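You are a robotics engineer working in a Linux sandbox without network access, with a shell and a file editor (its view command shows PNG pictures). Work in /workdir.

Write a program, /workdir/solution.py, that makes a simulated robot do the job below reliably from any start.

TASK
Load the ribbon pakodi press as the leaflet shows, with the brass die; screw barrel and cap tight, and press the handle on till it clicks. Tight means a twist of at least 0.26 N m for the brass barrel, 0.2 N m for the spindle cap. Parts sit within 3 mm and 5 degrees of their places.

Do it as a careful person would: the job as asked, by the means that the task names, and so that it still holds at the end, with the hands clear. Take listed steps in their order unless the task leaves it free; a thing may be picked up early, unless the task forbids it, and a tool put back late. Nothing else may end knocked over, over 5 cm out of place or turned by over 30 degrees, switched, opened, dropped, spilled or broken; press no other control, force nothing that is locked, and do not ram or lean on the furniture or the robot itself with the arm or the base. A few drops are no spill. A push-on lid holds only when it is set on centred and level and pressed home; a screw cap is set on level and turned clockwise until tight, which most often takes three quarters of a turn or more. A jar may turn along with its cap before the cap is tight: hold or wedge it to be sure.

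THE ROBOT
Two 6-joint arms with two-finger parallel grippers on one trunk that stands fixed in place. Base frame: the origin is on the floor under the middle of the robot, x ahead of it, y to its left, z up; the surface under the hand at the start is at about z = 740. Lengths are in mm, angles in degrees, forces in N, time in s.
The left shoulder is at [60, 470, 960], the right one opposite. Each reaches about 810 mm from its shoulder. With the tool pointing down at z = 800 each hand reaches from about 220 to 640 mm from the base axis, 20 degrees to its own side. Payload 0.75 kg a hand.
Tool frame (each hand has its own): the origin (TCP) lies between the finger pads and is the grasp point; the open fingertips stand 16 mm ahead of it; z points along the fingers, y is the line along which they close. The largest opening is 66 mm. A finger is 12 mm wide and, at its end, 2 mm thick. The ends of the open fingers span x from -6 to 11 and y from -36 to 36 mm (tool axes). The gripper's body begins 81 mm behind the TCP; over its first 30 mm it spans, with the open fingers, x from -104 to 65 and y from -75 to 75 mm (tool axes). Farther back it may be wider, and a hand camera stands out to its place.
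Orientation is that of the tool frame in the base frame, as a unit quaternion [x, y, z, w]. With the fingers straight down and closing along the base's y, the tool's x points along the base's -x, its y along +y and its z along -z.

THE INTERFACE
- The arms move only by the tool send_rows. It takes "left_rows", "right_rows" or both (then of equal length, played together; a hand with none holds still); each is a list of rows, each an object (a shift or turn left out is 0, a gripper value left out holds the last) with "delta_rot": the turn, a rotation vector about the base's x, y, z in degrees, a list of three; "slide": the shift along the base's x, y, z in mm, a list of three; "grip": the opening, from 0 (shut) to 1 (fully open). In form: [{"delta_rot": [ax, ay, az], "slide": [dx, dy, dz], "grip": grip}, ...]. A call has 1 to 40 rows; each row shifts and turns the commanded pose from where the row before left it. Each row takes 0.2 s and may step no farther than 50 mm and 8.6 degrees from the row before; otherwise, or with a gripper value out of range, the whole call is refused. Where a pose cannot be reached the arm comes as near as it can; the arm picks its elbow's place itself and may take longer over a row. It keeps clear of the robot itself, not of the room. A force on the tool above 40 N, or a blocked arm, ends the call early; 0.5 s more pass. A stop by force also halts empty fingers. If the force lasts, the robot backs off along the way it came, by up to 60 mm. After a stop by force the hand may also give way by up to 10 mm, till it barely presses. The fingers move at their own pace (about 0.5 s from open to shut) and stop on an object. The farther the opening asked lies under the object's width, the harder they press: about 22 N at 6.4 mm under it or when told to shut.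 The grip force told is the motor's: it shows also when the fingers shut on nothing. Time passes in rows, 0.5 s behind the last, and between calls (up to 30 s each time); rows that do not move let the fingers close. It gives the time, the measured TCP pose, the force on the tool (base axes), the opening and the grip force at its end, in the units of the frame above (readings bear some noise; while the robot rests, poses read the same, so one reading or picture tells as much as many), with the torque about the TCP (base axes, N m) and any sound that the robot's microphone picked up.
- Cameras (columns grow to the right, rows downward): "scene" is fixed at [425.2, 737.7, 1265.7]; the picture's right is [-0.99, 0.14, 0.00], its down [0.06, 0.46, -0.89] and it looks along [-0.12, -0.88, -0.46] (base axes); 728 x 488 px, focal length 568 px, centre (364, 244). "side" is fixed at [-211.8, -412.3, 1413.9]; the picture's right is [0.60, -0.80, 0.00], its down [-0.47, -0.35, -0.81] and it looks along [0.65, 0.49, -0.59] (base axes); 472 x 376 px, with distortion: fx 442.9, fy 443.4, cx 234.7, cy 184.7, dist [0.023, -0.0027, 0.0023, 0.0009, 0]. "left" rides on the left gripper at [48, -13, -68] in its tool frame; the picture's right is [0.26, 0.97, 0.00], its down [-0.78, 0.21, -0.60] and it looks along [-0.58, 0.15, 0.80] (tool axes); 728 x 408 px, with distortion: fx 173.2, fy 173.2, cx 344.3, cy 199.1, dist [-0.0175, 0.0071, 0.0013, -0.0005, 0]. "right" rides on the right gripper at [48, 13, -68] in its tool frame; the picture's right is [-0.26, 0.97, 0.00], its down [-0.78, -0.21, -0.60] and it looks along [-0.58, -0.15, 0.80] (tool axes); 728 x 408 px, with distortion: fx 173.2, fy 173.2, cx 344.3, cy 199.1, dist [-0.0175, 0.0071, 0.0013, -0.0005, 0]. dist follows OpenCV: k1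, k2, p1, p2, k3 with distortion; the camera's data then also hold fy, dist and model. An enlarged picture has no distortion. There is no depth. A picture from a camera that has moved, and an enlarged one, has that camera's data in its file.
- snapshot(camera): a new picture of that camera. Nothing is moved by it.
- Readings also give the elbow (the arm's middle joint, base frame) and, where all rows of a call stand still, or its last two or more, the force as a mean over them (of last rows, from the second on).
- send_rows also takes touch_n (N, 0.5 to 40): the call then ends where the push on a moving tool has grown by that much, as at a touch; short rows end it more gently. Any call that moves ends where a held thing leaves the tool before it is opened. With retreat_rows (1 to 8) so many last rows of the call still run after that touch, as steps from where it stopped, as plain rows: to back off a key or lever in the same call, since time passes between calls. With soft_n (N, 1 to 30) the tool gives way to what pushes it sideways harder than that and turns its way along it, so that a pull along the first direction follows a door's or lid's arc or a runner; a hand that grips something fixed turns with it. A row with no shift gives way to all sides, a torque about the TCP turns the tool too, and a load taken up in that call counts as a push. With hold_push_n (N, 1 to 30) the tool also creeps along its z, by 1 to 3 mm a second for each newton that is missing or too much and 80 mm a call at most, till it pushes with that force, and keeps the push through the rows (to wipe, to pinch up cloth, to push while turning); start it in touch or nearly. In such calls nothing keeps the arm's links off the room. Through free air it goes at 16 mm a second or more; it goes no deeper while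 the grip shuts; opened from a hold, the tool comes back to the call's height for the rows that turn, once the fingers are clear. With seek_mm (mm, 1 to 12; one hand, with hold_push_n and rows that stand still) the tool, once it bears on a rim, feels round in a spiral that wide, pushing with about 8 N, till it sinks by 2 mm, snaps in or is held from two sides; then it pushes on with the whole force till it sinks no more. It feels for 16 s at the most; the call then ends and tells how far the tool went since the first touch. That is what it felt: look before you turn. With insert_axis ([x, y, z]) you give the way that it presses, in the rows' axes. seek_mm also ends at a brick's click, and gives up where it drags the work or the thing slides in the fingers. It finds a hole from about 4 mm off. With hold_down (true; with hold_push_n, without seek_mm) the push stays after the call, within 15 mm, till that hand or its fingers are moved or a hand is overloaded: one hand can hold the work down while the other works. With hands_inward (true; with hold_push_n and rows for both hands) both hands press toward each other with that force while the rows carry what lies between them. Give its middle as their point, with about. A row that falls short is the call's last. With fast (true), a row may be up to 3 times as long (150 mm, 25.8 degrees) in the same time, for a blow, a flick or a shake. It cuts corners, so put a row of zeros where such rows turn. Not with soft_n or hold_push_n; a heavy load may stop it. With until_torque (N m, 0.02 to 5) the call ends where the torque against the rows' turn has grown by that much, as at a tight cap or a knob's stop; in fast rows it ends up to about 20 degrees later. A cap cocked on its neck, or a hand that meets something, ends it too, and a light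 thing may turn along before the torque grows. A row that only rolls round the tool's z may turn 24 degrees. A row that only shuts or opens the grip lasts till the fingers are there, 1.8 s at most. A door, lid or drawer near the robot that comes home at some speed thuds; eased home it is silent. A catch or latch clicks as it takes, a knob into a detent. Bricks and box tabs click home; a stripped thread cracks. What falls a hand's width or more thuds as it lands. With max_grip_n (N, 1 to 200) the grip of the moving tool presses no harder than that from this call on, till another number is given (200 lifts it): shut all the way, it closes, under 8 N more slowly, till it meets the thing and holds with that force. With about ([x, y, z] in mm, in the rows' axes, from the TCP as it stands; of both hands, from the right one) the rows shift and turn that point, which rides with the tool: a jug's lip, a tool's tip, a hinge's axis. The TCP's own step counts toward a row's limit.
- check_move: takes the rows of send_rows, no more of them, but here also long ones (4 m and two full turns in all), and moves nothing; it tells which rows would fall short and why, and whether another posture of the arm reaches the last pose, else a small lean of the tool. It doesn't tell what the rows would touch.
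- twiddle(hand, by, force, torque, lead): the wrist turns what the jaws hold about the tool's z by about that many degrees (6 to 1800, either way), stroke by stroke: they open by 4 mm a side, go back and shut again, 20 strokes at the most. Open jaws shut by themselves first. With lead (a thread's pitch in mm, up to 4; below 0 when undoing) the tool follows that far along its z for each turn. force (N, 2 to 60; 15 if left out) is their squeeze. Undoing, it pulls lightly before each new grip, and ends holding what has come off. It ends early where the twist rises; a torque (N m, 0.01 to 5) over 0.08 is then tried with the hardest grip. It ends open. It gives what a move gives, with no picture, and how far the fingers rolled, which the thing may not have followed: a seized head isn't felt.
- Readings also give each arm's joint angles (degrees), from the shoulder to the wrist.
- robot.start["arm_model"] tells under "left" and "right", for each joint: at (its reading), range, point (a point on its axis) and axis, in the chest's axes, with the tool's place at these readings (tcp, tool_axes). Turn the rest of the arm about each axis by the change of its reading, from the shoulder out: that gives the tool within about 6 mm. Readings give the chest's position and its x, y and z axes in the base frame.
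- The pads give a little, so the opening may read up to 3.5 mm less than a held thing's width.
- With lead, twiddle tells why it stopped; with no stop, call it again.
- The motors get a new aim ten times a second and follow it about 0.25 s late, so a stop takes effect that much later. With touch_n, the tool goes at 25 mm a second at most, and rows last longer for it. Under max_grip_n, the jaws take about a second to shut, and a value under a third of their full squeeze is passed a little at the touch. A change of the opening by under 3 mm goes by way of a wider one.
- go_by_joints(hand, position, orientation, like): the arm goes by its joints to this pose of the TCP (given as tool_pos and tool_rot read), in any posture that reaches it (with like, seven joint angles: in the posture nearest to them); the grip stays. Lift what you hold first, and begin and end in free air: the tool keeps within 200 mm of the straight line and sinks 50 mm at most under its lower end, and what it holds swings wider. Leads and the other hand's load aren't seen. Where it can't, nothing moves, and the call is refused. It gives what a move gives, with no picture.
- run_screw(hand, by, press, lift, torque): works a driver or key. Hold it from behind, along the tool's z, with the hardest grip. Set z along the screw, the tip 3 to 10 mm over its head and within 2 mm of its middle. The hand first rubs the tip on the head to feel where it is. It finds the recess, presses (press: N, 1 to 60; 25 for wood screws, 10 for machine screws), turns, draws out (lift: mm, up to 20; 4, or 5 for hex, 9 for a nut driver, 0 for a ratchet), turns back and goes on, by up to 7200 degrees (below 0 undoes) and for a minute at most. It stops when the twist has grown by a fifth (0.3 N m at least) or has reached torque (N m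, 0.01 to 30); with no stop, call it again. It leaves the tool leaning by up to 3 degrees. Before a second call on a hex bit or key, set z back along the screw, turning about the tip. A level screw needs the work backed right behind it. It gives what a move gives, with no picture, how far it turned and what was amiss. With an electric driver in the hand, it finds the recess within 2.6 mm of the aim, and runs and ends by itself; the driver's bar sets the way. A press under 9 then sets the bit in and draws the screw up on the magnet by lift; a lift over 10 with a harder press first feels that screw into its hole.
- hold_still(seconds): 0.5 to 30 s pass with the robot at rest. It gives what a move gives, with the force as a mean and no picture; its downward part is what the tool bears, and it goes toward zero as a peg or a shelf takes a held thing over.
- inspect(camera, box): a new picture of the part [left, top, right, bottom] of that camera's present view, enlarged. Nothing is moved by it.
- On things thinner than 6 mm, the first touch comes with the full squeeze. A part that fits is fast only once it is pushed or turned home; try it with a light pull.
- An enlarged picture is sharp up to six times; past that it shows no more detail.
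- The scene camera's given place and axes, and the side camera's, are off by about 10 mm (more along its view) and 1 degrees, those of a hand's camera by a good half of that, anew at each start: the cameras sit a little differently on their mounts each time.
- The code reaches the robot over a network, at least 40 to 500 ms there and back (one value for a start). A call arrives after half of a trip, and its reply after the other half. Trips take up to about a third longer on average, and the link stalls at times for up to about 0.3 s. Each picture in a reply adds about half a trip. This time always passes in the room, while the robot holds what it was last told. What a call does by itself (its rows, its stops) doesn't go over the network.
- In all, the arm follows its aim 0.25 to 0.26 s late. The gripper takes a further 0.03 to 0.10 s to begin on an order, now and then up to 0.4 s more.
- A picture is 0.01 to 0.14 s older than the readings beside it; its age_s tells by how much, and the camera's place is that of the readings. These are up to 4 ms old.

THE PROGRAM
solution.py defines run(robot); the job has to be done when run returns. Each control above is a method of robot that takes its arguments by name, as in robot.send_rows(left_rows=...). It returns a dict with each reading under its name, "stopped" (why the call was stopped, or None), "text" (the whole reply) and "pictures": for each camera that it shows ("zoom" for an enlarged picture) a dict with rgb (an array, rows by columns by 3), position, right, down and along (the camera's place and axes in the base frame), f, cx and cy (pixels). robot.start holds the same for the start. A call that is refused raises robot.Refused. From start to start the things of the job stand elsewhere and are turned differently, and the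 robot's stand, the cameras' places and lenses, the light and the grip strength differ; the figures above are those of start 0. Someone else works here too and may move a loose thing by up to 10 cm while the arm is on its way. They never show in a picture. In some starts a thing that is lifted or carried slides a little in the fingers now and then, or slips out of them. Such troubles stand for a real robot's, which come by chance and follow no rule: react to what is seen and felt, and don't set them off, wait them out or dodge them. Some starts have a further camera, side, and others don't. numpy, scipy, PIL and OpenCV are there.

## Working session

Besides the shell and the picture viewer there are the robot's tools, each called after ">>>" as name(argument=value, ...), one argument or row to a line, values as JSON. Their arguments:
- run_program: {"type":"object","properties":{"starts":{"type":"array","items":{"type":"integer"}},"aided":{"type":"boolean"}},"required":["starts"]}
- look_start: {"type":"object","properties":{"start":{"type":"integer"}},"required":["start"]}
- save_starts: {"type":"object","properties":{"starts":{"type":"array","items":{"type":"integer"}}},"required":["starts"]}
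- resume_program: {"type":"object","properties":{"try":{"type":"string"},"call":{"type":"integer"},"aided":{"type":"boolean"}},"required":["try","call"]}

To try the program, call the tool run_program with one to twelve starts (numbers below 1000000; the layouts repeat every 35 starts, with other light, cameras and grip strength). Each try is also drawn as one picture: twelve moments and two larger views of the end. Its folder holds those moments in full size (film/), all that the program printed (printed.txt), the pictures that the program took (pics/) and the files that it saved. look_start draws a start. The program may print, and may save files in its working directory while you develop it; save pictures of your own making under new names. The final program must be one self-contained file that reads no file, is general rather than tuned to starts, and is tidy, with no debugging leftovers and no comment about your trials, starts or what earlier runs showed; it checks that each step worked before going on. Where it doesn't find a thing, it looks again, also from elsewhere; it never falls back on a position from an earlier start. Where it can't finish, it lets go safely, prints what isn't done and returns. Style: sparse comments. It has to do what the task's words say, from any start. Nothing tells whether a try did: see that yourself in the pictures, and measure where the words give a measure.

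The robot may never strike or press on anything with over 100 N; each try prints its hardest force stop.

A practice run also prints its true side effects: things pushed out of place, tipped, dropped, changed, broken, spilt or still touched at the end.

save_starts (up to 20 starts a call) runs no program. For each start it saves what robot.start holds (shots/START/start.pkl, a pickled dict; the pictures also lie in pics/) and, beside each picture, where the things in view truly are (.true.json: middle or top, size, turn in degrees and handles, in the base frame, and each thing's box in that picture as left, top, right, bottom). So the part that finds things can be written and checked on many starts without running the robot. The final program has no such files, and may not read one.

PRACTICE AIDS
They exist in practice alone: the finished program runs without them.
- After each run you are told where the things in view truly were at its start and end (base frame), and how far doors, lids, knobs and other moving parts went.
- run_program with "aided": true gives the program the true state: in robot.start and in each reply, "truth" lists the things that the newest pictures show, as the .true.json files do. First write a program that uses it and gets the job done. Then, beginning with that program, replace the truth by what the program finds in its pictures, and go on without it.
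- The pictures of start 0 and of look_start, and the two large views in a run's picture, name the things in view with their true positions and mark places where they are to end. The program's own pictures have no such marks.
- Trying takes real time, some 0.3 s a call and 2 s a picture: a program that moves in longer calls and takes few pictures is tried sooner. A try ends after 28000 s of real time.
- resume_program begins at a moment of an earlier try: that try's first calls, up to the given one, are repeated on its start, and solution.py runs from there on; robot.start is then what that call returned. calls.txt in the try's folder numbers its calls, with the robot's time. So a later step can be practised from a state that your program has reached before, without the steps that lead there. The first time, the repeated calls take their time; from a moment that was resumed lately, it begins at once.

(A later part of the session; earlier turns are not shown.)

```bash
cd /workdir && cat src/80_job.py src/90_run.py
```

```text
# ---------------------------------------------------------------- the bench

def righted(frame, height=0.0):
    """The frame set upright about its point at that height."""
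    return turned(frame, swing(frame[:3, 2], Z), apply(frame, height * Z))


class Bench:
    """The arms and what is known of the things on the table."""

    def __init__(self, robot):
        self.arms = [Arm(robot, hand) for hand in HANDS]
        self.places = {}  # frames of the stand and of the parts that are not fitted yet
        self.fitted = []
        self.bare = np.zeros(CELLS.shape[:2], bool)

    def frames(self):
        """Where each part is, fitted or not."""
        return {**self.places, **{part: self.on_press(part.seat) for part in self.fitted}}

    def on_press(self, height):
        return shifted(self.places[STAND], height * Z)

    def press_shape(self):
        """The stand with the parts on it that show from the side."""
        pieces = [(frame[:3, 3] + part.seat * Z, frame[:3, 2], profile) for part in self.fitted if part.twist
                  for frame, profile in part.shape.pieces]
        return Lathed(*STAND.shape.given, *pieces)

    def obstacles(self, *without):
        """Upright cylinders (x, y, radius, top): the parts, and whatever stands where the bare table ends."""
        parts = [(*apply(frame, np.array([x, y, 0]))[:2], radius, frame[2, 3] + top)
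                 for part, frame in self.frames().items() if part not in without for x, y, radius, top in part.bulk]
        far = grey_closing((CELLS[..., 0] * self.bare).max(0), int(200 / CELL))
        wall = [(x + back, y, 30, TABLE + top) for x, y in zip(far[::8], CELLS[0, ::8, 1]) if x > 450
                for back, top in ((35, 90), (100, 270))]
        return np.reshape(parts + wall, (-1, 4))

    def ceiling(self, part=None):
        """A height at which the hand, with the part in it, passes over everything."""
        tops = [frame[2, 3] + other.height for other, frame in self.frames().items() if other is not part]
        return max(tops) + 50 + (part.waist if part else 10)

    def park(self, *arms):
        for arm in arms or self.arms:
            frame = pose(arm.linkage.shoulder + (330, -40 * arm.side, 110), leaning(0, 0))
            if norm((frame - arm.tool)[:3, 3]) > 10:
                arm.travel(frame, TABLE + 340)

    def survey(self, parts, doubt=2.0, lookouts=1):
        """Looks over the table from so many lookouts, and from more till the parts are found."""
        sightings, bare = [], np.zeros_like(self.bare)
        for count, (position, azimuth, lean) in enumerate(LOOKOUTS, 1):
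            for arm in self.arms:
                arm.travel(pose(np.multiply(position, (1, arm.side, 1)), leaning(azimuth * arm.side, lean)), TABLE + 340)
            for arm in self.arms:
                cells, spots = read_table(arm)
                bare |= cells
                sure = assign(sightings, 0.45)
                shapes = {part: self.press_shape() if part is STAND else part.shape for part in parts if part not in sure}
                if shapes:
                    sightings += scan(arm, [spot for spot in spots if spot[1] * arm.side > -200], shapes, doubt)
            found = assign(sightings, 0.45 if count == 1 else 0.38 if count < len(LOOKOUTS) else 0.3)
            if len(found) == len(parts) and count >= lookouts:
                break
        self.park()
        self.places.update({part: righted(frame, part.waist) for part, frame in found.items()})
        if lookouts > 1:
            self.bare = bare
        for part in parts:
            if part not in found:
                raise Trouble(f"the {part.name} was not found")

    def sights_of_stand(self, arm):
        """Looks at the stand from four far-apart postures; gives each with the stand in the tool frame."""
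        sights, guess = [], self.places[STAND]
        frames = np.concatenate([pose(guess[:3, 3] * (1, 1, 0) + (TABLE + 180) * Z - 25 * axes[:, :, 2], axes) for axes in
                                 (leaning(AZIMUTHS[abs(AZIMUTHS) < 110], lean) for lean in (15, 30, 45, 55))])
        frames = frames[arm.ease(frames) > min(6, arm.ease(frames).max() / 2)]
        postures, chosen = arm.linkage.joints(frames), [arm.ease(frames).argmax()] if len(frames) else []
        while 0 < len(chosen) < 4:
            chosen.append(norm(postures[:, None] - postures[chosen]).min(1).argmax())
        for frame in frames[chosen]:
            arm.travel(frame, frame[2, 3])
            stand, score = arm.see(STAND.shape, guess, 15 if sights else 28, (3, 3, 6))
            if score > 0.35:
                sights.append((arm, arm.joints, inv(arm.tool) @ stand))
                guess = righted(stand, 90)
        self.park(arm)
        return sights

    def calibrate(self):
        """Finds the joints' offsets from how the stand looks from several postures."""
        sights = [sight for arm in self.arms for sight in self.sights_of_stand(arm)]
        if len(sights) < 3:
            raise Trouble("the stand was not seen from near by")
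        guess = self.places[STAND]

        def misfit(values):
            stand = guess @ pose(values[12:15], rot(values[15] * Z))
            errors = [values[:12] / np.tile([1.5, 0.4, 0.4, 4, 2, 3], 2), [(stand[2, 3] - TABLE) / 2]]
            for arm, joints, seen in sights:
                offsets = values[:12].reshape(2, 6)[self.arms.index(arm)]
                error = inv(stand) @ arm.linkage.tool(joints + offsets) @ seen
                errors += [apply(error, 90 * Z) - 90 * Z, rotvec(error) / 0.3]
            return np.concatenate(errors)

        values = least_squares(misfit, least_squares(misfit, np.zeros(16)).x, loss="soft_l1", f_scale=2).x
        if abs(misfit(values)).max() > 8:
            raise Trouble("the views of the stand disagree")
        for arm, offsets in zip(self.arms, values[:12].reshape(2, 6)):
            arm.offsets = offsets
            arm.goal = arm.tool
        self.places[STAND] = guess @ pose(values[12:15], rot(values[15] * Z))

    def way_to_fit(self, arm, part, lean):
        return way_to_fit(arm, part, self.places[STAND], lean, self.obstacles(part, STAND, *self.fitted))

    def direct_way(self, part):
        """The best hold that takes the part from where it rests to the press."""
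        holds = []
        for arm in self.arms:
            for lean in LEANS:
                holds.append(way_to_pick(arm, part, self.places[part], lean, self.obstacles(part)))
                holds[-1].cost += self.way_to_fit(arm, part, lean).cost
        return min(holds, key=lambda hold: hold.cost)

    def free_spots(self, part):
        radius = 30 + max(abs(x) + radius for x, _, radius, top in part.bulk if top > 0)
        spots = CELLS[::10, ::10][cv2.erode(np.uint8(self.bare), disc(radius), borderValue=0)[::10, ::10] > 0]
        obstacles = self.obstacles(part)
        return spots[(norm(spots[:, None, :2] - obstacles[:, :2]) - obstacles[:, 2]).min(1) > radius]

    def relay(self, part):
        """The best way by a free spot of the table: its cost, the first hold, the spot and the azimuth there."""
        obstacles, options = self.obstacles(part), []
        firsts = [way_to_pick(arm, part, self.places[part], lean, obstacles) for arm in self.arms for lean in LEANS]
        firsts = sorted(firsts, key=lambda hold: hold.cost)[:5]
        seconds = [self.way_to_fit(arm, part, lean) for arm in self.arms for lean in (30, 40, 50)]
        for spot in self.free_spots(part):
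            onward = np.min([strain(hold.arm, part, spot, hold.lean, 50, obstacles) + hold.cost for hold in seconds], 0)
            for hold in firsts:
                if part is HANDLE:
                    askew = round(wrap(hold.azimuth - heading(self.places[part][:3, 0]), 180) / 5)
                    rest = np.minimum(np.roll(onward, askew), np.roll(onward, askew + len(onward) // 2))
                else:
                    rest = onward.min()
                cost = hold.cost + strain(hold.arm, part, spot, hold.lean, 50, obstacles) + rest
                options.append((cost.min(), hold, spot, AZIMUTHS[cost.argmin()]))
        return min(options, key=lambda option: option[0], default=(np.inf, None, None, None))


# ---------------------------------------------------------------- the job

class Job(Bench):
    def __init__(self, robot):
        super().__init__(robot)
        self.part = None  # the part being fitted
        self.hold = None  # how it is, or was last, held
        self.held = None  # its frame in the tool frame while it is in the hand

    def prepare(self):
        for arm in self.arms:
            arm.move(shifted(arm.tool, 40 * unit((arm.linkage.shoulder - arm.tool[:3, 3]) * (1, 1, 0))))
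        self.park()
        for arm in self.arms:
            arm.find_mount()
        for left in (2, 1, 0):
            try:
                self.survey([STAND], doubt=12)
                self.calibrate()
                break
            except Trouble:
                if not left:
                    raise
        self.survey(ORDER, lookouts=2)

    def locate(self, spread):
        """Looks again at the part where it rests."""
        part = self.part
        frame, score = self.hold.arm.see(part.shape, self.places[part], spread, (0.7, 0.7, 4))
        if score < 0.3 or min(abs((frame - rest)[2, 3]) for rest in rests(part)) > 7:
            raise Trouble(f"the {part.name} is not where it was")
        self.places[part] = righted(frame, part.waist)

    def feel(self):
        """Looks at the part in the hand; gives its frame."""
        part, arm = self.part, self.hold.arm
        squash = np.diag([1, arm.width / part.width if part is DOUGH else 1, 1, 1])
        for spread, tilt in ((2, 4), (6, 12)):
            frame, score = arm.see(part.shape, arm.tool @ self.held @ squash, spread, tilt)
            if score > 0.3:
                self.held = inv(arm.tool) @ frame @ inv(squash)
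                return arm.tool @ self.held
        raise Trouble(f"the {part.name} is not seen in the hand")

    def holding(self):
        arm = self.hold.arm
        squash = 5 if self.part is DOUGH else 1.5
        return abs(arm.width + squash - self.part.width) < 4 and arm.reply[arm.hand + "_gripper_force"] > 0.8

    def pick(self, hold):
        part, arm, self.hold = self.part, hold.arm, hold

        def over(rise):
            return shifted(grasp(part, self.places[part][:3, 3], hold.azimuth, hold.lean), rise * Z)

        self.park(*(other for other in self.arms if other is not arm))
        arm.grip(gape(part))
        arm.travel(over(50), self.ceiling())
        self.locate(7)
        arm.settle(over(24), within=1.5)
        self.locate(2)
        arm.settle(over(0), 8)
        self.locate(1.5)
        if norm((over(0) - arm.tool)[:3, 3]) > 1.2:
            arm.settle(over(0), 8)
        for width in (part.width + 5, part.width - 6.5) if part is DOUGH else (0,):
            arm.grip(width)
        if not self.holding():
            raise Trouble(f"the fingers missed the {part.name}")
        place = self.places[part] if part is HANDLE else pose(self.places[part][:3, 3], rot(hold.azimuth * Z))
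        self.held = inv(arm.tool) @ place
        self.held[1, 3] = 0
        arm.settle(over(50), 10, 8)
        self.feel()

    def carry(self, foot, azimuth):
        """Takes the part to where its underside is at foot."""
        self.hold.arm.travel(grasp(self.part, foot, azimuth, self.hold.lean), self.ceiling(self.part))

    def upright_at(self, held, foot):
        """The tool frame that has the held part upright at foot."""
        tilt = swing(held[:3, 2], Z)
        return shifted(turned(self.hold.arm.tool, tilt * (norm(tilt) > 0.7), held[:3, 3]), foot - held[:3, 3])

    def release(self, width, rise):
        arm, self.held = self.hold.arm, None
        arm.relax()
        arm.grip(width)
        arm.move(arm.lifted(arm.tool, arm.tool[2, 3] + rise), 15)

    def set_down(self, spot, azimuth):
        part, arm = self.part, self.hold.arm
        self.carry(spot + 25 * Z, azimuth)
        arm.settle(self.upright_at(self.feel(), spot + 6 * Z), 8, 2)
        arm.move(shifted(arm.goal, -12 * Z), 3, free=False)
        self.places[part] = righted(arm.tool @ self.held)
        self.release(gape(part), 50)

    def align(self, gap, spread, within):
        """Brings the held part upright and over the press's axis, gap mm above where it enters."""
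        part, arm = self.part, self.hold.arm
        for _ in range(5):
            held = self.feel()
            stand, score = arm.see(self.press_shape(), self.places[STAND], spread, 0.5, [(part.shape, held)],
                                   above=part.mouth - (110 if part is HANDLE else 30))
            if score < 0.25 or abs(stand[2, 3] - TABLE) > 8:
                raise Trouble("the press is not where it was")
            self.places[STAND] = righted(stand, part.mouth)
            foot = self.on_press(part.mouth + gap)[:3, 3]
            goal = self.upright_at(held, foot)
            if norm((foot - held[:3, 3]) * (1, 1, 0.4)) < within and norm(swing(held[:3, 2], Z)) < 1 + within:
                break
            arm.settle(goal, 10, within)
            spread = 2
        return goal

    def insert(self):
        """Takes the held part to the press and lowers it as far as it goes while held."""
        part, arm = self.part, self.hold.arm
        self.carry(self.on_press(part.mouth + 22)[:3, 3], self.way_to_fit(arm, part, self.hold.lean).azimuth)
        self.align(16, 6, 4)
        if part.dip < 0:
            self.align(-part.dip, 2, 0.8)
            return
        push = 3 if part in (DOUGH, PISTON) else 9
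        for _ in range(4):
            goal = self.align(4, 2, 0.8)
            arm.move(shifted(goal, -(4 + part.dip + push) * Z), 3, free=False)
            if (self.on_press(part.mouth) - self.feel())[2, 3] > 0.55 * part.dip:
                return
            arm.relax()
            arm.move(shifted(arm.tool, 6 * Z), 3, free=False)
        raise Trouble(f"the {part.name} does not go in")

    def see_on_press(self, height, spread=3):
        """Looks at the part on the press, at about that height; gives how far it stands above its seat."""
        part, arm = self.part, self.hold.arm
        screens = [(self.press_shape() if part.seat + part.height < part.mouth + 5 else STAND.shape, self.places[STAND])]
        frame, score = arm.see(part.shape, pose(self.on_press(height)[:3, 3], self.places[part][:3, :3]), spread,
                               1 if part.twist else 3, screens, above=part.height - 10 if part is DOUGH else -1)
        if score < 0.25:
            raise Trouble(f"the {part.name} is not seen on the press")
        self.places[part] = frame
        return frame

    def drop_in(self):
        part = self.part
        self.release(part.width + 9, 70)
        self.check_seat()

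    def check_seat(self):
        part = self.part
        frame = self.see_on_press(part.seat)
        if norm((frame - self.on_press(part.seat))[:3, 3]) > 5 or norm(swing(frame[:3, 2], Z)) > 5:
            raise Trouble(f"the {part.name} is not seated")

    def follow_press(self, foot):
        """Looks at the part on its thread and at the stand under it; gives its height above its seat."""
        part, arm = self.part, self.hold.arm
        self.places[STAND][:2, 3] = foot[:2]
        frame = self.see_on_press(foot[2] - self.places[STAND][2, 3])
        self.places[STAND][:2, 3] = frame[:2, 3]
        stand, score = arm.see(self.press_shape(), self.places[STAND], 2, (0.5, 0.5, 6), [(part.shape, frame)])
        if score > 0.25:
            self.places[STAND] = righted(stand, part.mouth)
        return (frame - self.on_press(part.seat))[2, 3]

    def stroke(self, foot, sweep, step, press, limit):
        """Turns the held part clockwise till the twist passes the limit; gives the twist at each step."""
        arm = self.hold.arm
        start, twists = shifted(arm.tool, -press * Z), []
        ends = np.linspace(0, sweep, int(np.ceil(sweep / step)) + 1)
        for a, b in zip(ends, ends[1:]):
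            frames = [turned(start, -angle * Z, foot) for angle in np.linspace(a, b, int((b - a) / 6) + 2)]
            went = arm.follow(frames[1:] if a else frames, free=False, rest=0)
            twists.append(arm.reply[arm.hand + "_moment"][2])
            if twists[-1] > limit or not went:
                break
        return twists

    def screw(self):
        """Turns the part stroke by stroke till, at its seat, it has twice withstood the twist asked."""
        part, arm, lean = self.part, self.hold.arm, self.hold.lean
        rise = 24 if part is CAP else 0
        idle, tight = [0.1] * 3, 0
        for _ in range(36):
            foot, self.held = (arm.tool @ self.held)[:3, 3], None
            arm.relax()
            arm.grip(OPENING)
            azimuth = heading(arm.tool[:3, 2] - arm.tool[:3, 0])
            cost = strain(arm, part, foot, lean, rise, self.obstacles(part, STAND, *self.fitted))
            turns = wrap(AZIMUTHS - AZIMUTHS[cost.argmin()])
            arc = turns[cost < max(0.3, 2 * cost.min())]
            ahead = min(arc.max(), 10 if tight else 45)
            first = azimuth + wrap(AZIMUTHS[cost.argmin()] + ahead - azimuth)
            arm.follow([grasp(part, foot + rise * Z, a, lean) for a in np.r_[azimuth, np.linspace(azimuth, first, 13)]])
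            proud = self.follow_press(foot)
            if tight >= 2:
                break
            foot = righted(self.places[part], part.waist)[:3, 3]
            arm.settle(grasp(part, foot, first, lean), 12, 1.5)
            arm.grip(0)
            self.held = inv(arm.tool) @ pose(foot)
            needed = np.median(idle) + part.twist
            if tight:
                twists = self.stroke(foot, 20, 4, 5, needed + 0.2)
            else:
                step = 10 if proud < 1.5 else 45
                twists = self.stroke(foot, np.clip(ahead - arc.min(), 30, 90), step, 4, needed + 0.1)
            if max(twists) > needed and proud < 2:
                tight += 1 if max(twists) > needed + 0.1 else 0.5
            elif not tight:
                idle += twists
        self.release(OPENING, 50)
        if tight < 2 or proud > 2:
            raise Trouble(f"the {part.name} does not get tight")

    def press_on(self):
        arm = self.hold.arm
        for _ in range(4):
            if self.clicked():
                break
            arm.move(shifted(arm.goal, -5 * Z), 3, free=False)
        self.places[HANDLE] = self.feel()
        self.release(gape(HANDLE), 35)
        self.check_seat()
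        if not self.clicked():
            raise Trouble("the handle did not click")

    def clicked(self):
        return "snap" in self.hold.arm.heard or "click" in self.hold.arm.heard

    def fetch(self):
        """Picks the part up so that it can be fitted, if need be by way of a free spot."""
        hold = self.direct_way(self.part)
        if hold.cost > 0.9:
            self.survey([self.part], lookouts=2)
            hold = self.direct_way(self.part)
            cost, first, spot, azimuth = self.relay(self.part)
            if cost + 0.3 < hold.cost:
                self.pick(first)
                self.set_down(spot, azimuth)
                hold = self.direct_way(self.part)
        self.pick(hold)

    def fit_part(self, part):
        self.part = part
        self.fetch()
        self.hold.arm.heard = ""
        self.insert()
        if part.twist:
            self.screw()
        elif part is HANDLE:
            self.press_on()
        else:
            self.drop_in()
        del self.places[part]
        self.fitted.append(part)


def run(robot):
    job = Job(robot)
    try:
        job.prepare()
        for part in ORDER:
            job.fit_part(part)
        job.park()
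    except (Trouble, robot.Refused) as trouble:
        print("Not done:", trouble)
```

```bash
cd /workdir && cat dev/load.py dev/tap.py dev/sol_dev.py dev/mock.py dev/pic.py dev/ed.py tr.py mont.py; ls runs; nproc; free -g
```

```text
import sys,glob,pickle,json
sys.path.insert(0,'/workdir')
for _f in sorted(glob.glob('/workdir/src/*.py')): exec(compile(open(_f).read(),_f,'exec'))
from mont import mont
from tr import truth,start
np.set_printoptions(suppress=True,linewidth=200,precision=2)
NAMES={STAND:'press stand',DIE:'slotted die',BARREL:'brass barrel',DOUGH:'dough roll',PISTON:'brass piston',CAP:'spindle cap',HANDLE:'cross handle'}
def tframe(t):
    y=t['yaw'];c=np.array([*t['centre'][:2],t['foot_top_z'][0]])
    F=pose(c,rot(Z*y))
    return F@pose([0,-22,0],rot(Z*90)) if t['name']=='press stand' else F
def draw(view,items,scale=1,gamma=0.7):
    im=(255*(view.rgb[...,::-1]/255.)**gamma).astype('uint8')
    im=cv2.resize(im,None,fx=scale,fy=scale,interpolation=cv2.INTER_CUBIC)
    for k,it in enumerate(items):
        _,px,_=outline(view,*it)
        for u in (px+.5)*scale-.5: cv2.circle(im,tuple(int(x*16) for x in u),16,[(255,0,255),(255,255,0),(0,0,255)][k%3],-1,cv2.LINE_AA,4)
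    return im
class Fake:
    def __init__(s,n): s.start=start(n)
# exec'd after the sources: logs calls and fits
import os,time,pickle
_LOG=open('log.txt','a');_FITS=[];_CALLS=[];_N=[0];_T0=time.process_time()
np.set_printoptions(suppress=True,linewidth=220,precision=2)
def log(*a): print(_N[0],*a,file=_LOG,flush=True)
def r1(v,n=1): return ' '.join('%.*f'%(n,x) for x in np.ravel(v))
class Tap:
    def __init__(s,robot): s.r=robot;s.start=robot.start;s.Refused=robot.Refused
    def __getattr__(s,name):
        def call(**k):
            _N[0]+=1
            rep=getattr(s.r,name)(**k)
            _CALLS.append((_N[0],name,k,{a:b for a,b in rep.items() if a!='pictures'}))
            for p in rep.get('pictures',{}).values(): p['n']=_N[0]
            if rep.get('truth'): Tap.truth={t['name']:t for t in rep['truth']}
            extra=[l for l in rep['text'].split('\n') if not l.startswith(('left_','right_','clock','chest','stops so far','left joints allow','right joints allow'))]
            if name not in('snapshot','inspect') and extra: log('TEXT',rep['stopped'],'|',' / '.join(extra)[:400])
            return rep
        return call
def _draw(view,items):
    im=(255*(view.rgb[...,::-1]/255.)**.7).astype('uint8').copy()
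    for k,it in enumerate(items):
        for u in outline(view,*it)[1]: cv2.circle(im,tuple(int(x*16) for x in u),18,[(255,0,255),(255,255,0)][k],-1,cv2.LINE_AA,4)
    return im
_vi=View.__init__
def _view_init(s,p,f): _vi(s,p,f);s.n=p.get('n',0)
View.__init__=_view_init
_fit=fit
def _nm(shape): return next((p.name for p in (STAND,*ORDER) if p.shape is shape),type(shape).__name__)
def fit(view,shape,guess,spread,tilt,screens=(),**k):
    F,sc=_fit(view,shape,guess,spread,tilt,screens,**k)
    os.makedirs('ov',exist_ok=True)
    im=_draw(view,[(shape,F,screens)]);cv2.putText(im,'%d %s %.2f'%(view.n,_nm(shape),sc),(5,25),0,.9,(0,255,255),2)
    cv2.imwrite('ov/%03d.jpg'%view.n,im,[1,80])
    log('fit',_nm(shape),'%.2f'%sc,'at',r1(F[:3,3]),'d',r1((F-guess)[:3,3]),'tilt',r1(swing(Z,F[:3,2])[:2]),'yaw',r1(heading(F[:3,0])))
    _FITS.append(dict(n=view.n,cam=view.frame,name=_nm(shape),guess=guess,spread=spread,tilt=tilt,F=F,score=sc,screens=[(_nm(a),getattr(a,'width',0),b) for a,b in screens]))
    return F,sc
_send=Arm.send
def _send2(s,rows,**k):
    cmd,goal=s.command,s.goal
    ok=_send(s,rows,**k);r=s.reply;h=s.hand
    log(h[0],'t%.0f'%r['clock'],'n%d'%len(rows),'p',r1(s.tool[:3,3]),'az',r1(heading(s.tool[:3,1])-90),'err',r1((s.tool-goal)[:3,3]),'/',r1(rotvec(s.tool@inv(goal))),'F',r1(r[h+'_wrist_force'],0),'M',r1(r[h+'_moment'],2),'w',s.width,r[h+'_gripper_force'],k or '')
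    return ok
Arm.send=_send2
def dump(**k): pickle.dump(dict(surv=_SURV,fits=_FITS,calls=_CALLS,**k),open('log.pkl','wb'));log('cpu %.0f'%(time.process_time()-_T0))

import copyreg
_P={p.name:p for p in (STAND,*ORDER)}
class _Pk(pickle.Pickler):
    def persistent_id(s,o):
        if isinstance(o,Part): return ('part',o.name)
        if isinstance(o,Tap): return ('robot',)
        if isinstance(o,Arm): return ('arm',o.hand)
        if isinstance(o,(Linkage,Hold)): return (type(o).__name__,o.__dict__)
def ckpt(job): _Pk(open('state_%d.pkl'%_N[0],'wb')).dump((job.__dict__,[a.__dict__ for a in job.arms]))
def restore(robot,f):
    arms={h:Arm.__new__(Arm) for h in HANDS}
    class U(pickle.Unpickler):
        def persistent_load(s,i):
            if i[0] in('Linkage','Hold'):
                o=object.__new__(globals()[i[0]]);o.__dict__.update(i[1]);return o
            return _P[i[1]] if i[0]=='part' else arms[i[1]] if i[0]=='arm' else robot
    st,ds=U(open(f,'rb')).load();job=Job.__new__(Job);job.__dict__.update(st)
    for d in ds: arms[d['hand']].__dict__.update(d)
    _N[0]=int(f.split('_')[-1][:-4]);return job
def _short(x):
    if isinstance(x,Part): return x.name
    if isinstance(x,Hold): return '<%s lean %d az %d cost %.2f>'%(x.arm.hand,x.lean,x.azimuth,x.cost)
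    if isinstance(x,(list,tuple)): return '['+' '.join(map(_short,x))+']'
    if isinstance(x,np.ndarray): return '('+r1(x[:3,3] if x.ndim==2 else x)+')'
    return '%.2f'%x if isinstance(x,float) else str(x)
def _trace(cls,name,after=lambda s:''):
    f=getattr(cls,name,None)
    def g(s,*a,**k):
        if name=='fit_part': ckpt(s)
        try: r=f(s,*a,**k)
        except Trouble as e:
            if not getattr(e,'told',0): log('## TROUBLE in',name,e)
            e.told=1;raise
        log('##',name,_short(a),'->',_short(r),after(s));return r
    if f: setattr(cls,name,g)
for _n in 'fit_part direct_way relay stroke set_down pick insert screw press_on recover stand_up'.split(): _trace(Job,_n)
_trace(Job,'survey',lambda s:{p.name:r1(F[:3,3],0) for p,F in s.places.items()})
_trace(Job,'calibrate',lambda s:[r1(a.offsets) for a in s.arms])
_trace(Job,'follow_press',lambda s:'yaw %.0f'%heading(s.places[STAND][:3,0]))
_trace(Arm,'find_mount')
_SURV=[]
_identify=identify
def identify(view,part,shape,spots,screens,doubt):
    r=_identify(view,part,shape,spots,screens,doubt)
    if not _SURV or _SURV[-1]['n']!=view.n: _SURV.append(dict(n=view.n,cam=view.frame,spots=spots,width=screens[0][0].width,tool=screens[0][1],doubt=doubt,res={}))
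    _SURV[-1]['res'][part.name]=r
    for sc,F in r:
        if sc>.28: log('seen',part.name,'%.2f'%sc,r1(F[:3,3]),'tilt',r1(swing(Z,F[:3,2])[:2]),'yaw',r1(heading(F[:3,0])))
    return r
exec(open('/workdir/dev/load.py').read()); exec(open('/workdir/dev/tap.py').read())
_run=run
def run(robot):
    try: _run(Tap(robot))
    finally: dump()
exec(open('/workdir/dev/load.py').read())
import traceback
class Mock:
    class Refused(Exception): pass
    def __init__(s,n):
        s.start=start(n);T=s.T=truth(n);s.P={p:tframe(T[k]) for p,k in NAMES.items()}
        s.A={h:Arm(s,h) for h in HANDS};s.F={h:s.A[h].tool for h in HANDS};s.w={h:66 for h in HANDS};s.held={h:None for h in HANDS}
        s.turn={BARREL:0,CAP:0};s.on=[];s.t=0;s.worst={};s.note=[]
        s.extra=[(*T['sev die']['centre'][:2],25,770)];s.leaf=[]
        if 'leaflet' in T:
            L=tframe(T['leaflet']);ax=L[:3,1]*np.sign(L[0,1])
            s.leaf=[(*(L[:3,3]+u*L[:3,0]+d*ax)[:2],20,740+top) for u in range(-190,191,20) for d,top in((-76,50),(-30,120),(10,190),(60,270))]
    def rec(s,k,v):
        if v<s.worst.get(k,(1e9,))[0]: s.worst[k]=(round(float(v)),(s.job.part.name[-3:] if s.job.part else '-'))
    def send_rows(s,left_rows=None,right_rows=None,**k):
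        h='left' if left_rows else 'right';rows=left_rows or right_rows;assert 0<len(rows)<=40;M=.1;heard=None;a=s.A[h]
        json.dumps(rows)
        for r in rows:
            sl,dr=np.array(r.get('slide',[0,0,0.])),np.array(r.get('delta_rot',[0,0,0.]));assert norm(sl)<=50 and norm(dr)<=8.6
            F=s.F[h]=pose(s.F[h][:3,3]+sl,rot(dr)@s.F[h][:3,:3]);s.t+=.2
            if s.held[h]:
                p,H=s.held[h];G=F@H
                if p not in s.on:
                    s.P[p]=G
                    if p.twist and norm((G-s.P[STAND])[:2,3])<3 and G[2,3]<TABLE+p.mouth-p.dip: s.on.append(p)
                    if p is HANDLE and norm((G-s.P[STAND])[:2,3])<3 and G[2,3]<TABLE+p.seat: heard='snap'
                if p in s.on:
                    s.turn[p]=min(s.turn[p]-dr[2],1080);s.P[p]=shifted(s.P[STAND],(p.seat+6-s.turn[p]/180)*Z);M=.7 if s.turn[p]==1080 else .1
            if 'grip' in r:
                w=r['grip']*66;s.w[h]=w
                if s.held[h] and w>s.held[h][0].width:
                    p=s.held[h][0];s.held[h]=None
                    if norm((s.P[p]-s.P[STAND])[:2,3])<3:
                        if not p.twist: s.on.append(p);s.P[p][:3,3]=s.P[STAND][:3,3]+p.seat*Z
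                    else: s.P[p]=righted(s.P[p]);s.P[p][2,3]=TABLE;s.note.append('relay '+p.name[-6:])
                elif not s.held[h]:
                    for p in ORDER:
                        if w<p.width and norm(apply(s.P[p],p.waist*Z)-apply(F,pinch(p)))<12: s.held[h]=(p,inv(F)@s.P[p])
                if s.held[h]: s.w[h]=s.held[h][0].width-(5 if s.held[h][0] is DOUGH else 1)
            cur=s.job.part;near=norm((F-s.P[STAND])[:2,3])<40
            ob=np.array(s.extra+[(*apply(G,np.array([x,y,0]))[:2],rr,G[2,3]+t) for p,G in s.P.items() if p is not cur and not(near and (p is STAND or p in s.on)) for x,y,rr,t in p.bulk])
            s.rec('clear',clearance(a,F,s.w[h],ob));s.rec('ease',a.ease(F))
            if s.leaf: s.rec('leaf',clearance(a,shifted(F,0*Z),s.w[h],np.array(s.leaf)) if F[0,3]>480 and F[2,3]>800 else 99)
            if s.held[h] and not near and s.P[cur][2,3]>TABLE+45:
                G=s.P[cur];o=np.array(list(ob)+s.leaf);s.rec('load',np.hypot(np.maximum(norm(o[:,:2]-G[:2,3])-o[:,2]-(54 if cur is HANDLE else 28),0),np.maximum(G[2,3]-o[:,3],0)).min())
            B=[apply(s.F[x],hand_balls(s.A[x].side,66)[:,:3]) for x in HANDS];s.rec('hands',norm(B[0][:,None]-B[1]).min()-84)
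        s.t+=.8;rep={'stopped':None,'text':'','clock':s.t,'heard':heard}
        for x in HANDS: rep|={x+'_tool_pos':s.F[x][:3,3],x+'_tool_rot':Rotation.from_matrix(s.F[x][:3,:3]).as_quat(),x+'_width':s.w[x],x+'_gripper_force':20*bool(s.held[x]),x+'_moment':[0,0,M],x+'_wrist_force':[0,0,0]}
        return rep
def see(arm,shape,guess,spread,tilt,screens=(),above=0):
    p=next((p for p in ORDER if p.shape is shape),STAND);F=arm.robot.P[p].copy()
    if p not in (HANDLE,STAND): F[:3,:3]=rot(swing(unit(guess[:3,2]),F[:3,2]))@guess[:3,:3]
    pts=apply(guess,shape.points[shape.points[:,2]>above]);v=View(arm.lens,arm.camera);vis=v.inside(v.project(pts)).mean()
    arm.robot.rec('vis',100*vis)
    return (F,.6) if norm((F-guess)[:3,3])<3*spread+8 and vis>.4 else (guess,0)
Arm.see=see;Arm.find_mount=lambda s:1;Arm.aim=lambda s,j:shifted(s.linkage.tool(j),s.drift)
def read_table(arm):
    r=arm.robot;x,y=CELLS[...,0],CELLS[...,1];P=np.array([tframe(r.T[k])[:3,3] for k in NAMES.values()])
    bare=(x>P[:,0].min()-35)&(y>min(P[:,1].min()-50,-280))
    for o in r.extra+r.leaf+[(*r.T['steel saucer']['centre'][:2],50,0)]+[(*apply(G,np.array([a,b,0]))[:2],rr,0) for p,G in r.P.items() for a,b,rr,t in p.bulk]: bare&=norm(CELLS[...,:2]-o[:2])>o[2]
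    for o in r.leaf: bare&=~((abs(y-o[1])<20)&(x>o[0]))
    return bare,[]
def scan(arm,spots,shapes,doubt,*a): return [(.7,p,arm.robot.P[p].copy()) for p in shapes]
_ji=Job.__init__
def _init(s,r): _ji(s,r);r.job=s
Job.__init__=_init
_pk=Job.pick
def _pick(s,h,*a): h.arm.robot.note.append('%s%d/%.1f'%(h.arm.hand[0],h.lean,h.cost));_pk(s,h,*a)
Job.pick=_pick
def one(n):
    r=Mock(n)
    try: run(r)
    except Exception: traceback.print_exc(limit=-3)
    return '%2d %d t%d %s | %s'%(n,len(r.on),r.t,' '.join(r.note),' '.join('%s %d%s'%(k,*v) for k,v in r.worst.items() if v[0]<dict(clear=6,ease=0,leaf=25,load=15,hands=60,vis=60)[k]))
if __name__=='__main__':
    from multiprocessing import Pool
    with Pool(2) as p:
        for l in p.imap(one,[int(a) for a in sys.argv[1:]] or range(35)): print(l,flush=True)
import functools
@functools.cache
def _lg(run): return pickle.load(open(f'/workdir/runs/{run}/log.pkl','rb'))
def getview(run,n):
    ns=[c[0] for c in _lg(run)['calls'] if c[1]=='inspect']
    f=sorted(glob.glob(f'/workdir/runs/{run}/pics/*_zoom.png'),key=lambda x:int(x.split('/')[-1].split('_')[0]))[-len(ns):][ns.index(n)]
    j=json.load(open(f[:-4]+'.json'));j['rgb']=cv2.imread(f)[...,::-1]
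    return j
def fits(run): return {f['n']:f for f in _lg(run)['fits']}
def sub(f,*pairs):
    f='/workdir/'+f;s=open(f).read()
    for a,b in zip(pairs[::2],pairs[1::2]):
        assert s.count(a)==1,(f,a,s.count(a));s=s.replace(a,b)
    open(f,'w').write(s)
import json,glob,pickle,numpy as np
def truth(s):
    T={}
    for f in glob.glob(f'/workdir/shots/{s}/pics/*.true.json'):
        for t in json.load(open(f))['things']: T[t['name']]=t
    return T
def start(s): return pickle.load(open(f'/workdir/shots/{s}/start.pkl','rb'))
import sys,cv2,numpy as np
def mont(files,out,cols=2,w=728):
    ims=[cv2.imread(f) if isinstance(f,str) else f for f in files]
    ims=[cv2.resize(i,(w,int(round(i.shape[0]*w/i.shape[1]))),interpolation=cv2.INTER_AREA if w<i.shape[1] else cv2.INTER_CUBIC) for i in ims]
    h=max(i.shape[0] for i in ims)
    rows=(len(ims)+cols-1)//cols
    M=np.zeros((rows*h,cols*w,3),np.uint8)
    for k,i in enumerate(ims):
        i=i.copy()
        if isinstance(files[k],str): cv2.putText(i,'/'.join(files[k].split('/')[-3::2])[-30:],(3,12),0,0.4,(0,255,255),1)
        M[k//cols*h:k//cols*h+i.shape[0],k%cols*w:k%cols*w+w]=i
    cv2.imwrite(out,M)
if __name__=='__main__':
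    mont(sys.argv[4:],sys.argv[1],int(sys.argv[2]),int(sys.argv[3]))
003_start0
004_start0
005_start10
005_start21
005_start5
006_start1
007_start13
007_start27
007_start32
007_start41
008_start14
008_start34
008_start8
009_start0
009_start13
010_start0
010_start17
011_start0
011_start17
012_start0
013_start16
013_start2
013_start22
013_start28
013_start3
013_start4
013_start6
013_start9
014_start109
014_start121
014_start127
014_start133
015_start109
015_start121
015_start127
015_start133
2
               total        used        free      shared  buff/cache   available
Mem:               3           0           3           0           0           3
Swap:              0           0           0
```

View /workdir/start0/pics/000_scene.png

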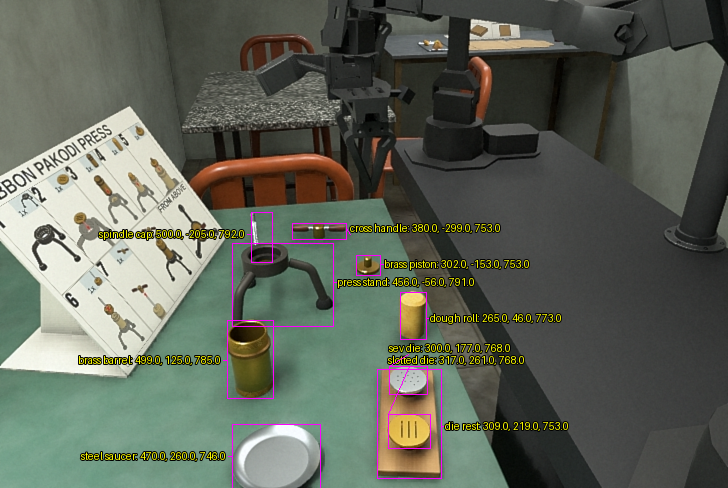

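```bash
cd /workdir && grep -n '##' runs/015_start133/log.txt | cut -c1-200 | tail -70; tail -25 runs/015_start133/log.txt | cut -c1-220
```

```text
13:12 ## find_mount [] -> 0.80 
20:18 ## find_mount [] -> 0.69 
29:40 ## survey [[stand]] -> None {'stand': '513 183 741'}
39:49 ## calibrate [] -> None ['-0.0 -0.1 -0.4 -7.1 -1.7 0.1', '-0.0 -0.0 0.0 -0.0 -0.0 0.0']
75:95 ## survey [[brass die barrel dough roll piston spindle cap handle]] -> None {'stand': '468 110 740', 'dough roll': '549 434 738', 'brass die': '334 386 763', 'handle': '563 -156 738', 'piston': 
76:95 ## direct_way [brass die] -> <left lean 30 az 60 cost 0.17> 
88:106 ## pick [<left lean 30 az 60 cost 0.17>] -> None 
99:116 ## insert [] -> None 
104:120 ## fit_part [brass die] -> None 
105:120 ## direct_way [barrel] -> <left lean 40 az -115 cost 0.05> 
117:131 ## pick [<left lean 40 az -115 cost 0.05>] -> None 
132:145 ## insert [] -> None 
138:150 ## follow_press [(468.5 110.0 838.2)] -> 5.79 yaw 37
143:154 ## stroke [(468.3 109.3 837.2) 90.00 45 4 0.46] -> [0.18 0.03] 
149:159 ## follow_press [(470.7 108.3 837.9)] -> 5.40 yaw 37
153:162 ## stroke [(468.4 109.3 836.8) 90.00 45 4 0.46] -> [0.19 0.05] 
159:167 ## follow_press [(471.1 109.3 837.0)] -> 4.98 yaw 37
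165:172 ## stroke [(468.7 109.3 836.3) 90.00 45 4 0.46] -> [0.26 0.04] 
171:177 ## follow_press [(467.8 109.8 836.2)] -> 4.19 yaw 37
176:181 ## stroke [(468.7 109.2 835.7) 90.00 45 4 0.46] -> [0.15 0.06] 
182:186 ## follow_press [(470.9 108.0 836.7)] -> 3.94 yaw 37
188:191 ## stroke [(468.3 109.5 835.5) 90.00 45 4 0.46] -> [0.18 0.08] 
194:196 ## follow_press [(469.0 110.4 835.6)] -> 3.38 yaw 37
199:200 ## stroke [(468.3 109.7 834.7) 90.00 45 4 0.46] -> [0.23 0.07] 
205:205 ## follow_press [(470.5 108.8 835.3)] -> 2.82 yaw 37
210:209 ## stroke [(468.4 109.2 834.1) 90.00 45 4 0.46] -> [0.21 0.10] 
216:214 ## follow_press [(469.7 108.8 834.6)] -> 2.34 yaw 37
220:217 ## stroke [(468.4 109.3 833.8) 90.00 45 4 0.46] -> [0.19 0.08] 
226:222 ## follow_press [(470.0 109.3 833.8)] -> 1.90 yaw 37
231:226 ## stroke [(468.6 109.5 833.3) 90.00 45 4 0.46] -> [0.14 0.09] 
237:231 ## follow_press [(469.1 109.5 833.6)] -> 1.45 yaw 37
248:241 ## stroke [(468.3 109.3 832.8) 90.00 10 4 0.46] -> [0.16 0.17 0.18 0.20 0.21 0.17 0.12 0.08 0.09] 
254:246 ## follow_press [(470.2 109.2 833.1)] -> 0.83 yaw 37
267:258 ## stroke [(468.7 109.5 832.2) 90.00 10 4 0.49] -> [0.14 0.16 0.19 0.19 0.16 0.16 0.16 0.07 0.07] 
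273:263 ## follow_press [(469.1 110.2 832.1)] -> 0.42 yaw 37
285:274 ## stroke [(468.7 109.3 831.8) 90.00 10 4 0.51] -> [0.16 0.20 0.21 0.18 0.20 0.18 0.13 0.08 0.11] 
291:279 ## follow_press [(470.4 108.8 832.1)] -> -0.10 yaw 37
297:284 ## stroke [(468.9 109.5 831.2) 90.00 10 4 0.52] -> [0.17 0.29 0.53] 
303:289 ## follow_press [(469.2 109.0 830.8)] -> -0.12 yaw 37
308:293 ## stroke [(468.2 109.9 830.8) 20 4 5 0.62] -> [0.59 0.74] 
314:298 ## follow_press [(470.4 109.0 830.6)] -> -1.18 yaw 37
318:301 ## screw [] -> None 
319:301 ## fit_part [barrel] -> None 
320:301 ## direct_way [dough roll] -> <left lean 40 az 55 cost 0.03> 
333:313 ## pick [<left lean 40 az 55 cost 0.03>] -> None 
345:324 ## insert [] -> None 
350:328 ## fit_part [dough roll] -> None 
351:328 ## direct_way [piston] -> <left lean 35 az 15 cost 0.14> 
366:342 ## pick [<left lean 35 az 15 cost 0.14>] -> None 
379:354 ## TROUBLE in insert the piston is not seen in the hand
333 l t431 n3 p 317.7 74.3 791.5 az 15.0 err -0.1 1.6 -0.6 / 0.1 -0.0 -0.0 F -2 4 3 M 0.15 0.01 0.14 w 36.4 0.0 
334 l t432 n2 p 318.6 71.8 791.7 az 14.9 err 0.8 -1.0 -0.4 / -0.3 -0.1 -0.1 F -2 4 2 M -0.13 0.01 -0.14 w 36.4 0.0 
335 fit piston 0.75 at 321.0 73.6 738.1 d 0.4 0.1 -0.3 tilt -0.1 0.2 yaw 0.0
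336 l t434 n4 p 318.0 74.1 767.3 az 15.0 err -0.2 1.2 -0.5 / 0.2 -0.2 -0.0 F -1 3 2 M 0.10 -0.01 0.13 w 36.4 0.1 
337 l t436 n2 p 318.7 72.1 768.3 az 14.8 err 0.5 -0.8 0.5 / 0.1 -0.2 -0.2 F -2 4 2 M -0.13 0.03 -0.16 w 36.4 0.0 
338 l t437 n2 p 317.5 72.6 767.7 az 15.2 err -0.7 -0.3 -0.1 / 0.0 0.2 0.2 F 0 -1 -1 M 0.09 -0.09 -0.01 w 36.4 0.1 
339 fit piston 0.63 at 321.0 73.9 738.1 d -0.1 0.3 0.0 tilt -0.0 0.2 yaw 0.2
340 l t438 n2 p 317.7 72.3 767.6 az 14.9 err 0.2 -0.3 -0.0 / -0.1 -0.1 -0.1 F 1 -4 1 M 0.15 0.02 0.14 w 13.0 27.3 {'max_grip_n': 200}
341 l t440 n7 p 317.9 72.8 815.2 az 14.9 err -0.4 -0.4 -2.6 / -0.2 0.1 -0.1 F 1 -3 -5 M -0.09 0.00 -0.16 w 13.0 26.9 
342 fit piston 0.65 at 321.2 73.7 785.8 d -0.0 0.1 0.2 tilt -0.1 0.1 yaw 15.1
342 ## pick [<left lean 35 az 15 cost 0.14>] -> None 
343 l t448 n34 p 470.0 114.8 990.7 az -90.1 err 1.9 2.2 2.2 / 0.2 -0.5 -0.1 F -2 -0 -0 M 0.09 0.01 -0.03 w 13.0 27.1 
344 l t450 n2 p 468.3 111.6 974.3 az -90.0 err 0.1 -1.0 0.9 / 0.1 -0.4 -0.0 F -1 0 0 M 0.08 0.06 -0.07 w 13.0 27.4 
345 fit piston 0.63 at 468.6 108.2 944.9 d -0.0 0.1 -0.1 tilt 0.2 -0.4 yaw -89.9
346 fit Lathed 0.56 at 468.5 110.7 739.7 d 0.4 1.0 -0.1 tilt 0.3 -0.1 yaw 37.2
347 fit piston 0.63 at 468.6 108.2 944.9 d -0.0 -0.0 0.0 tilt 0.2 -0.4 yaw -89.9
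348 fit Lathed 0.53 at 468.9 110.2 739.7 d 0.6 0.3 0.0 tilt 0.1 -0.2 yaw 37.2
349 l t452 n3 p 467.6 113.0 956.2 az -90.1 err -0.4 -0.2 1.0 / -0.0 -0.0 -0.0 F 0 0 2 M 0.14 0.13 -0.07 w 13.0 27.7 
350 fit piston 0.62 at 468.0 109.6 926.8 d -0.0 0.1 0.0 tilt 0.2 -0.5 yaw -89.9
351 fit Lathed 0.52 at 468.8 109.5 739.7 d 0.5 -0.3 0.0 tilt -0.0 -0.2 yaw 37.2
352 l t456 n9 p 468.7 113.0 932.3 az -90.0 err 0.8 0.0 -0.9 / 0.0 -0.0 0.1 F 0 -0 1 M 0.13 0.11 -0.08 w 13.0 27.0 
353 fit piston 0.23 at 468.1 114.0 904.3 d -1.0 4.4 1.5 tilt 0.1 -0.9 yaw -90.1
354 fit piston 0.28 at 467.1 117.4 915.9 d -1.9 7.8 13.1 tilt 1.1 0.4 yaw -90.3
354 ## TROUBLE in insert the piston is not seen in the hand
354 cpu 18
```

```bash
cd /workdir && tail -22 runs/015_start127/log.txt | cut -c1-400; echo; grep -E 'fit stand|##' runs/015_start121/log.txt | cut -c1-160 | head -40
```

```text
172 ## direct_way [barrel] -> <left lean 40 az -95 cost 0.09> 
173 l t158 n2 p 537.8 164.1 929.3 az 15.2 err 0.1 -0.4 0.8 / 0.2 0.3 -0.1 F 2 -1 -3 M 0.00 -0.05 0.02 w 66.0 0.0 {'max_grip_n': 200}
174 l t164 n25 p 423.4 -8.0 885.6 az -95.1 err 2.9 -3.2 5.5 / 0.1 -0.4 -0.1 F 1 -1 2 M 0.10 0.11 -0.17 w 66.0 0.1 
175 l t165 n2 p 421.0 -4.0 866.4 az -95.1 err 0.5 0.7 1.3 / -0.0 -0.5 -0.1 F 1 -0 2 M 0.10 0.09 -0.16 w 66.0 0.1 
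176 fit barrel 0.55 at 422.2 -6.7 739.5 d 1.9 1.4 4.1 tilt 0.2 0.1 yaw 0.0
177 l t167 n2 p 421.2 -2.9 841.7 az -95.2 err -1.4 0.7 -1.5 / -0.3 -0.5 -0.2 F 1 -1 2 M 0.08 0.12 -0.15 w 66.0 0.1 
178 l t168 n2 p 422.1 -2.2 840.6 az -95.1 err -0.6 1.4 -2.6 / 0.2 0.0 -0.1 F -5 5 0 M -0.07 -0.11 0.12 w 66.0 0.1 
179 l t169 n2 p 423.8 -3.6 844.3 az -94.9 err 1.1 -0.0 1.1 / 0.1 -0.0 0.1 F -5 4 0 M -0.09 -0.10 0.08 w 66.0 0.0 
180 fit barrel 0.58 at 422.0 -6.6 739.1 d -0.4 0.4 -0.3 tilt 0.2 0.2 yaw -0.0
181 l t171 n5 p 422.4 -3.8 818.7 az -95.2 err -0.2 -0.3 -0.2 / -0.2 0.0 -0.2 F -0 -0 3 M 0.08 0.13 -0.15 w 66.0 0.0 
182 fit barrel 0.53 at 422.3 -6.6 740.3 d 0.0 0.3 1.2 tilt -0.1 0.1 yaw 0.1
183 l t173 n2 p 422.2 -3.3 817.9 az -95.2 err -0.5 -0.2 -2.2 / 0.0 0.2 -0.2 F 6 -5 -3 M 0.04 -0.15 0.09 w 66.0 0.0 
184 l t174 n2 p 421.8 -3.2 818.2 az -94.8 err -0.9 -0.1 -1.9 / 0.1 0.6 0.2 F 3 -2 -3 M -0.02 0.13 -0.04 w 66.0 0.1 
185 l t175 n2 p 422.6 -2.8 818.8 az -94.8 err -0.1 0.2 -1.3 / 0.3 0.4 0.2 F -1 -0 -5 M -0.10 -0.09 0.12 w 66.0 0.1 
186 l t176 n2 p 422.7 -2.6 819.2 az -95.1 err 0.1 0.2 0.4 / 0.3 0.2 -0.1 F -2 0 -1 M 0.03 -0.13 0.09 w 54.7 33.6 {'max_grip_n': 200}
187 l t179 n7 p 421.9 -1.8 864.1 az -95.1 err -0.8 1.3 -6.0 / 0.7 0.2 -0.1 F 0 -0 -7 M -0.07 -0.09 0.12 w 54.7 33.2 
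188 fit barrel 0.56 at 421.6 -5.1 785.2 d 0.3 -0.0 -0.0 tilt 0.2 0.0 yaw -94.8
188 ## pick [<left lean 40 az -95 cost 0.09>] -> None 
189 TEXT stopped in row 9 (left hand): the held thing left the tool; the commanded pose is now the measured one | stopped in row 9 (left hand): the held thing left the tool; the commanded pose is now the measured one
189 l t182 n14 p 447.7 24.7 975.2 az -94.1 err -98.4 -146.1 15.9 / 0.3 -0.2 -9.1 F 0 -1 2 M 0.07 0.04 -0.05 w 0.0 25.6 
189 ## TROUBLE in insert the left arm was stopped: stopped in row 9 (left hand): the held thing left the tool; the commanded pose is now the measured one
189 cpu 14

12 ## find_mount [] -> 0.76 
18 ## find_mount [] -> 0.80 
43 ## survey [[stand]] -> None {'stand': '294 -127 737'}
46 fit stand 0.77 at 321.0 -121.1 741.3 d 26.9 5.7 4.4 tilt 0.7 0.0 yaw 88.0
48 fit stand 0.75 at 316.1 -130.8 744.8 d -5.0 -8.6 3.5 tilt -1.1 0.2 yaw 86.5
50 fit stand 0.80 at 315.0 -124.6 740.4 d -1.4 4.5 -4.4 tilt 0.3 0.6 yaw 86.8
52 fit stand 0.80 at 314.5 -122.5 739.8 d -1.5 2.5 -0.6 tilt 0.8 0.8 yaw 87.1
56 fit stand 0.53 at 318.0 -123.8 742.0 d 23.8 3.0 5.1 tilt 0.1 -1.2 yaw 86.1
58 fit stand 0.83 at 323.0 -136.0 738.5 d 6.9 -12.0 -3.6 tilt -2.0 -3.3 yaw 90.3
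60 fit stand 0.76 at 322.8 -125.6 741.8 d 5.0 7.2 3.6 tilt 0.1 -2.5 yaw 92.2
63 fit stand 0.79 at 312.7 -132.6 740.1 d -6.3 -6.7 -1.6 tilt -2.7 -1.8 yaw 91.8
65 ## TROUBLE in calibrate the views of the stand disagree
92 ## survey [[stand]] -> None {'stand': '296 -128 741'}
94 fit stand 0.76 at 322.0 -120.1 740.4 d 26.0 7.7 -0.8 tilt 0.8 -0.1 yaw 88.2
96 fit stand 0.76 at 316.0 -130.9 744.6 d -5.8 -9.5 4.1 tilt -1.1 0.2 yaw 86.4
98 fit stand 0.80 at 313.5 -124.2 740.1 d -2.8 5.0 -4.4 tilt 0.2 0.9 yaw 86.8
100 fit stand 0.80 at 315.1 -122.4 739.7 d 0.2 2.1 -0.5 tilt 0.8 0.7 yaw 87.2
104 fit stand 0.53 at 317.1 -124.5 742.0 d 21.1 3.4 0.8 tilt -0.3 -0.9 yaw 85.9
107 fit stand 0.82 at 323.1 -135.8 738.4 d 7.4 -11.7 -3.6 tilt -1.8 -3.5 yaw 90.3
109 fit stand 0.76 at 322.7 -125.6 741.5 d 5.1 7.2 3.3 tilt 0.1 -2.5 yaw 92.2
112 fit stand 0.79 at 313.2 -132.2 740.2 d -5.6 -6.3 -1.1 tilt -2.6 -1.9 yaw 91.8
114 ## TROUBLE in calibrate the views of the stand disagree
139 ## survey [[stand]] -> None {'stand': '294 -127 737'}
142 fit stand 0.77 at 321.7 -120.2 740.6 d 28.0 6.7 3.9 tilt 0.9 -0.1 yaw 88.2
145 fit stand 0.76 at 316.6 -131.3 744.4 d -5.0 -9.7 3.8 tilt -1.2 0.1 yaw 86.5
148 fit stand 0.79 at 315.2 -124.4 740.3 d -1.6 5.1 -4.0 tilt 0.3 0.6 yaw 86.9
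150 fit stand 0.80 at 314.5 -121.9 739.7 d -1.6 2.9 -0.6 tilt 0.8 0.7 yaw 87.1
155 fit stand 0.52 at 317.4 -123.8 742.3 d 23.6 3.0 5.5 tilt 0.2 -1.0 yaw 86.5
157 fit stand 0.84 at 323.4 -135.9 738.5 d 7.6 -11.8 -3.7 tilt -2.0 -3.4 yaw 90.5
159 fit stand 0.76 at 322.9 -125.8 741.7 d 4.7 7.1 3.4 tilt 0.1 -2.5 yaw 92.2
161 fit stand 0.79 at 313.2 -132.8 739.9 d -5.8 -6.9 -1.7 tilt -2.7 -1.8 yaw 91.8
163 ## TROUBLE in calibrate the views of the stand disagree
```

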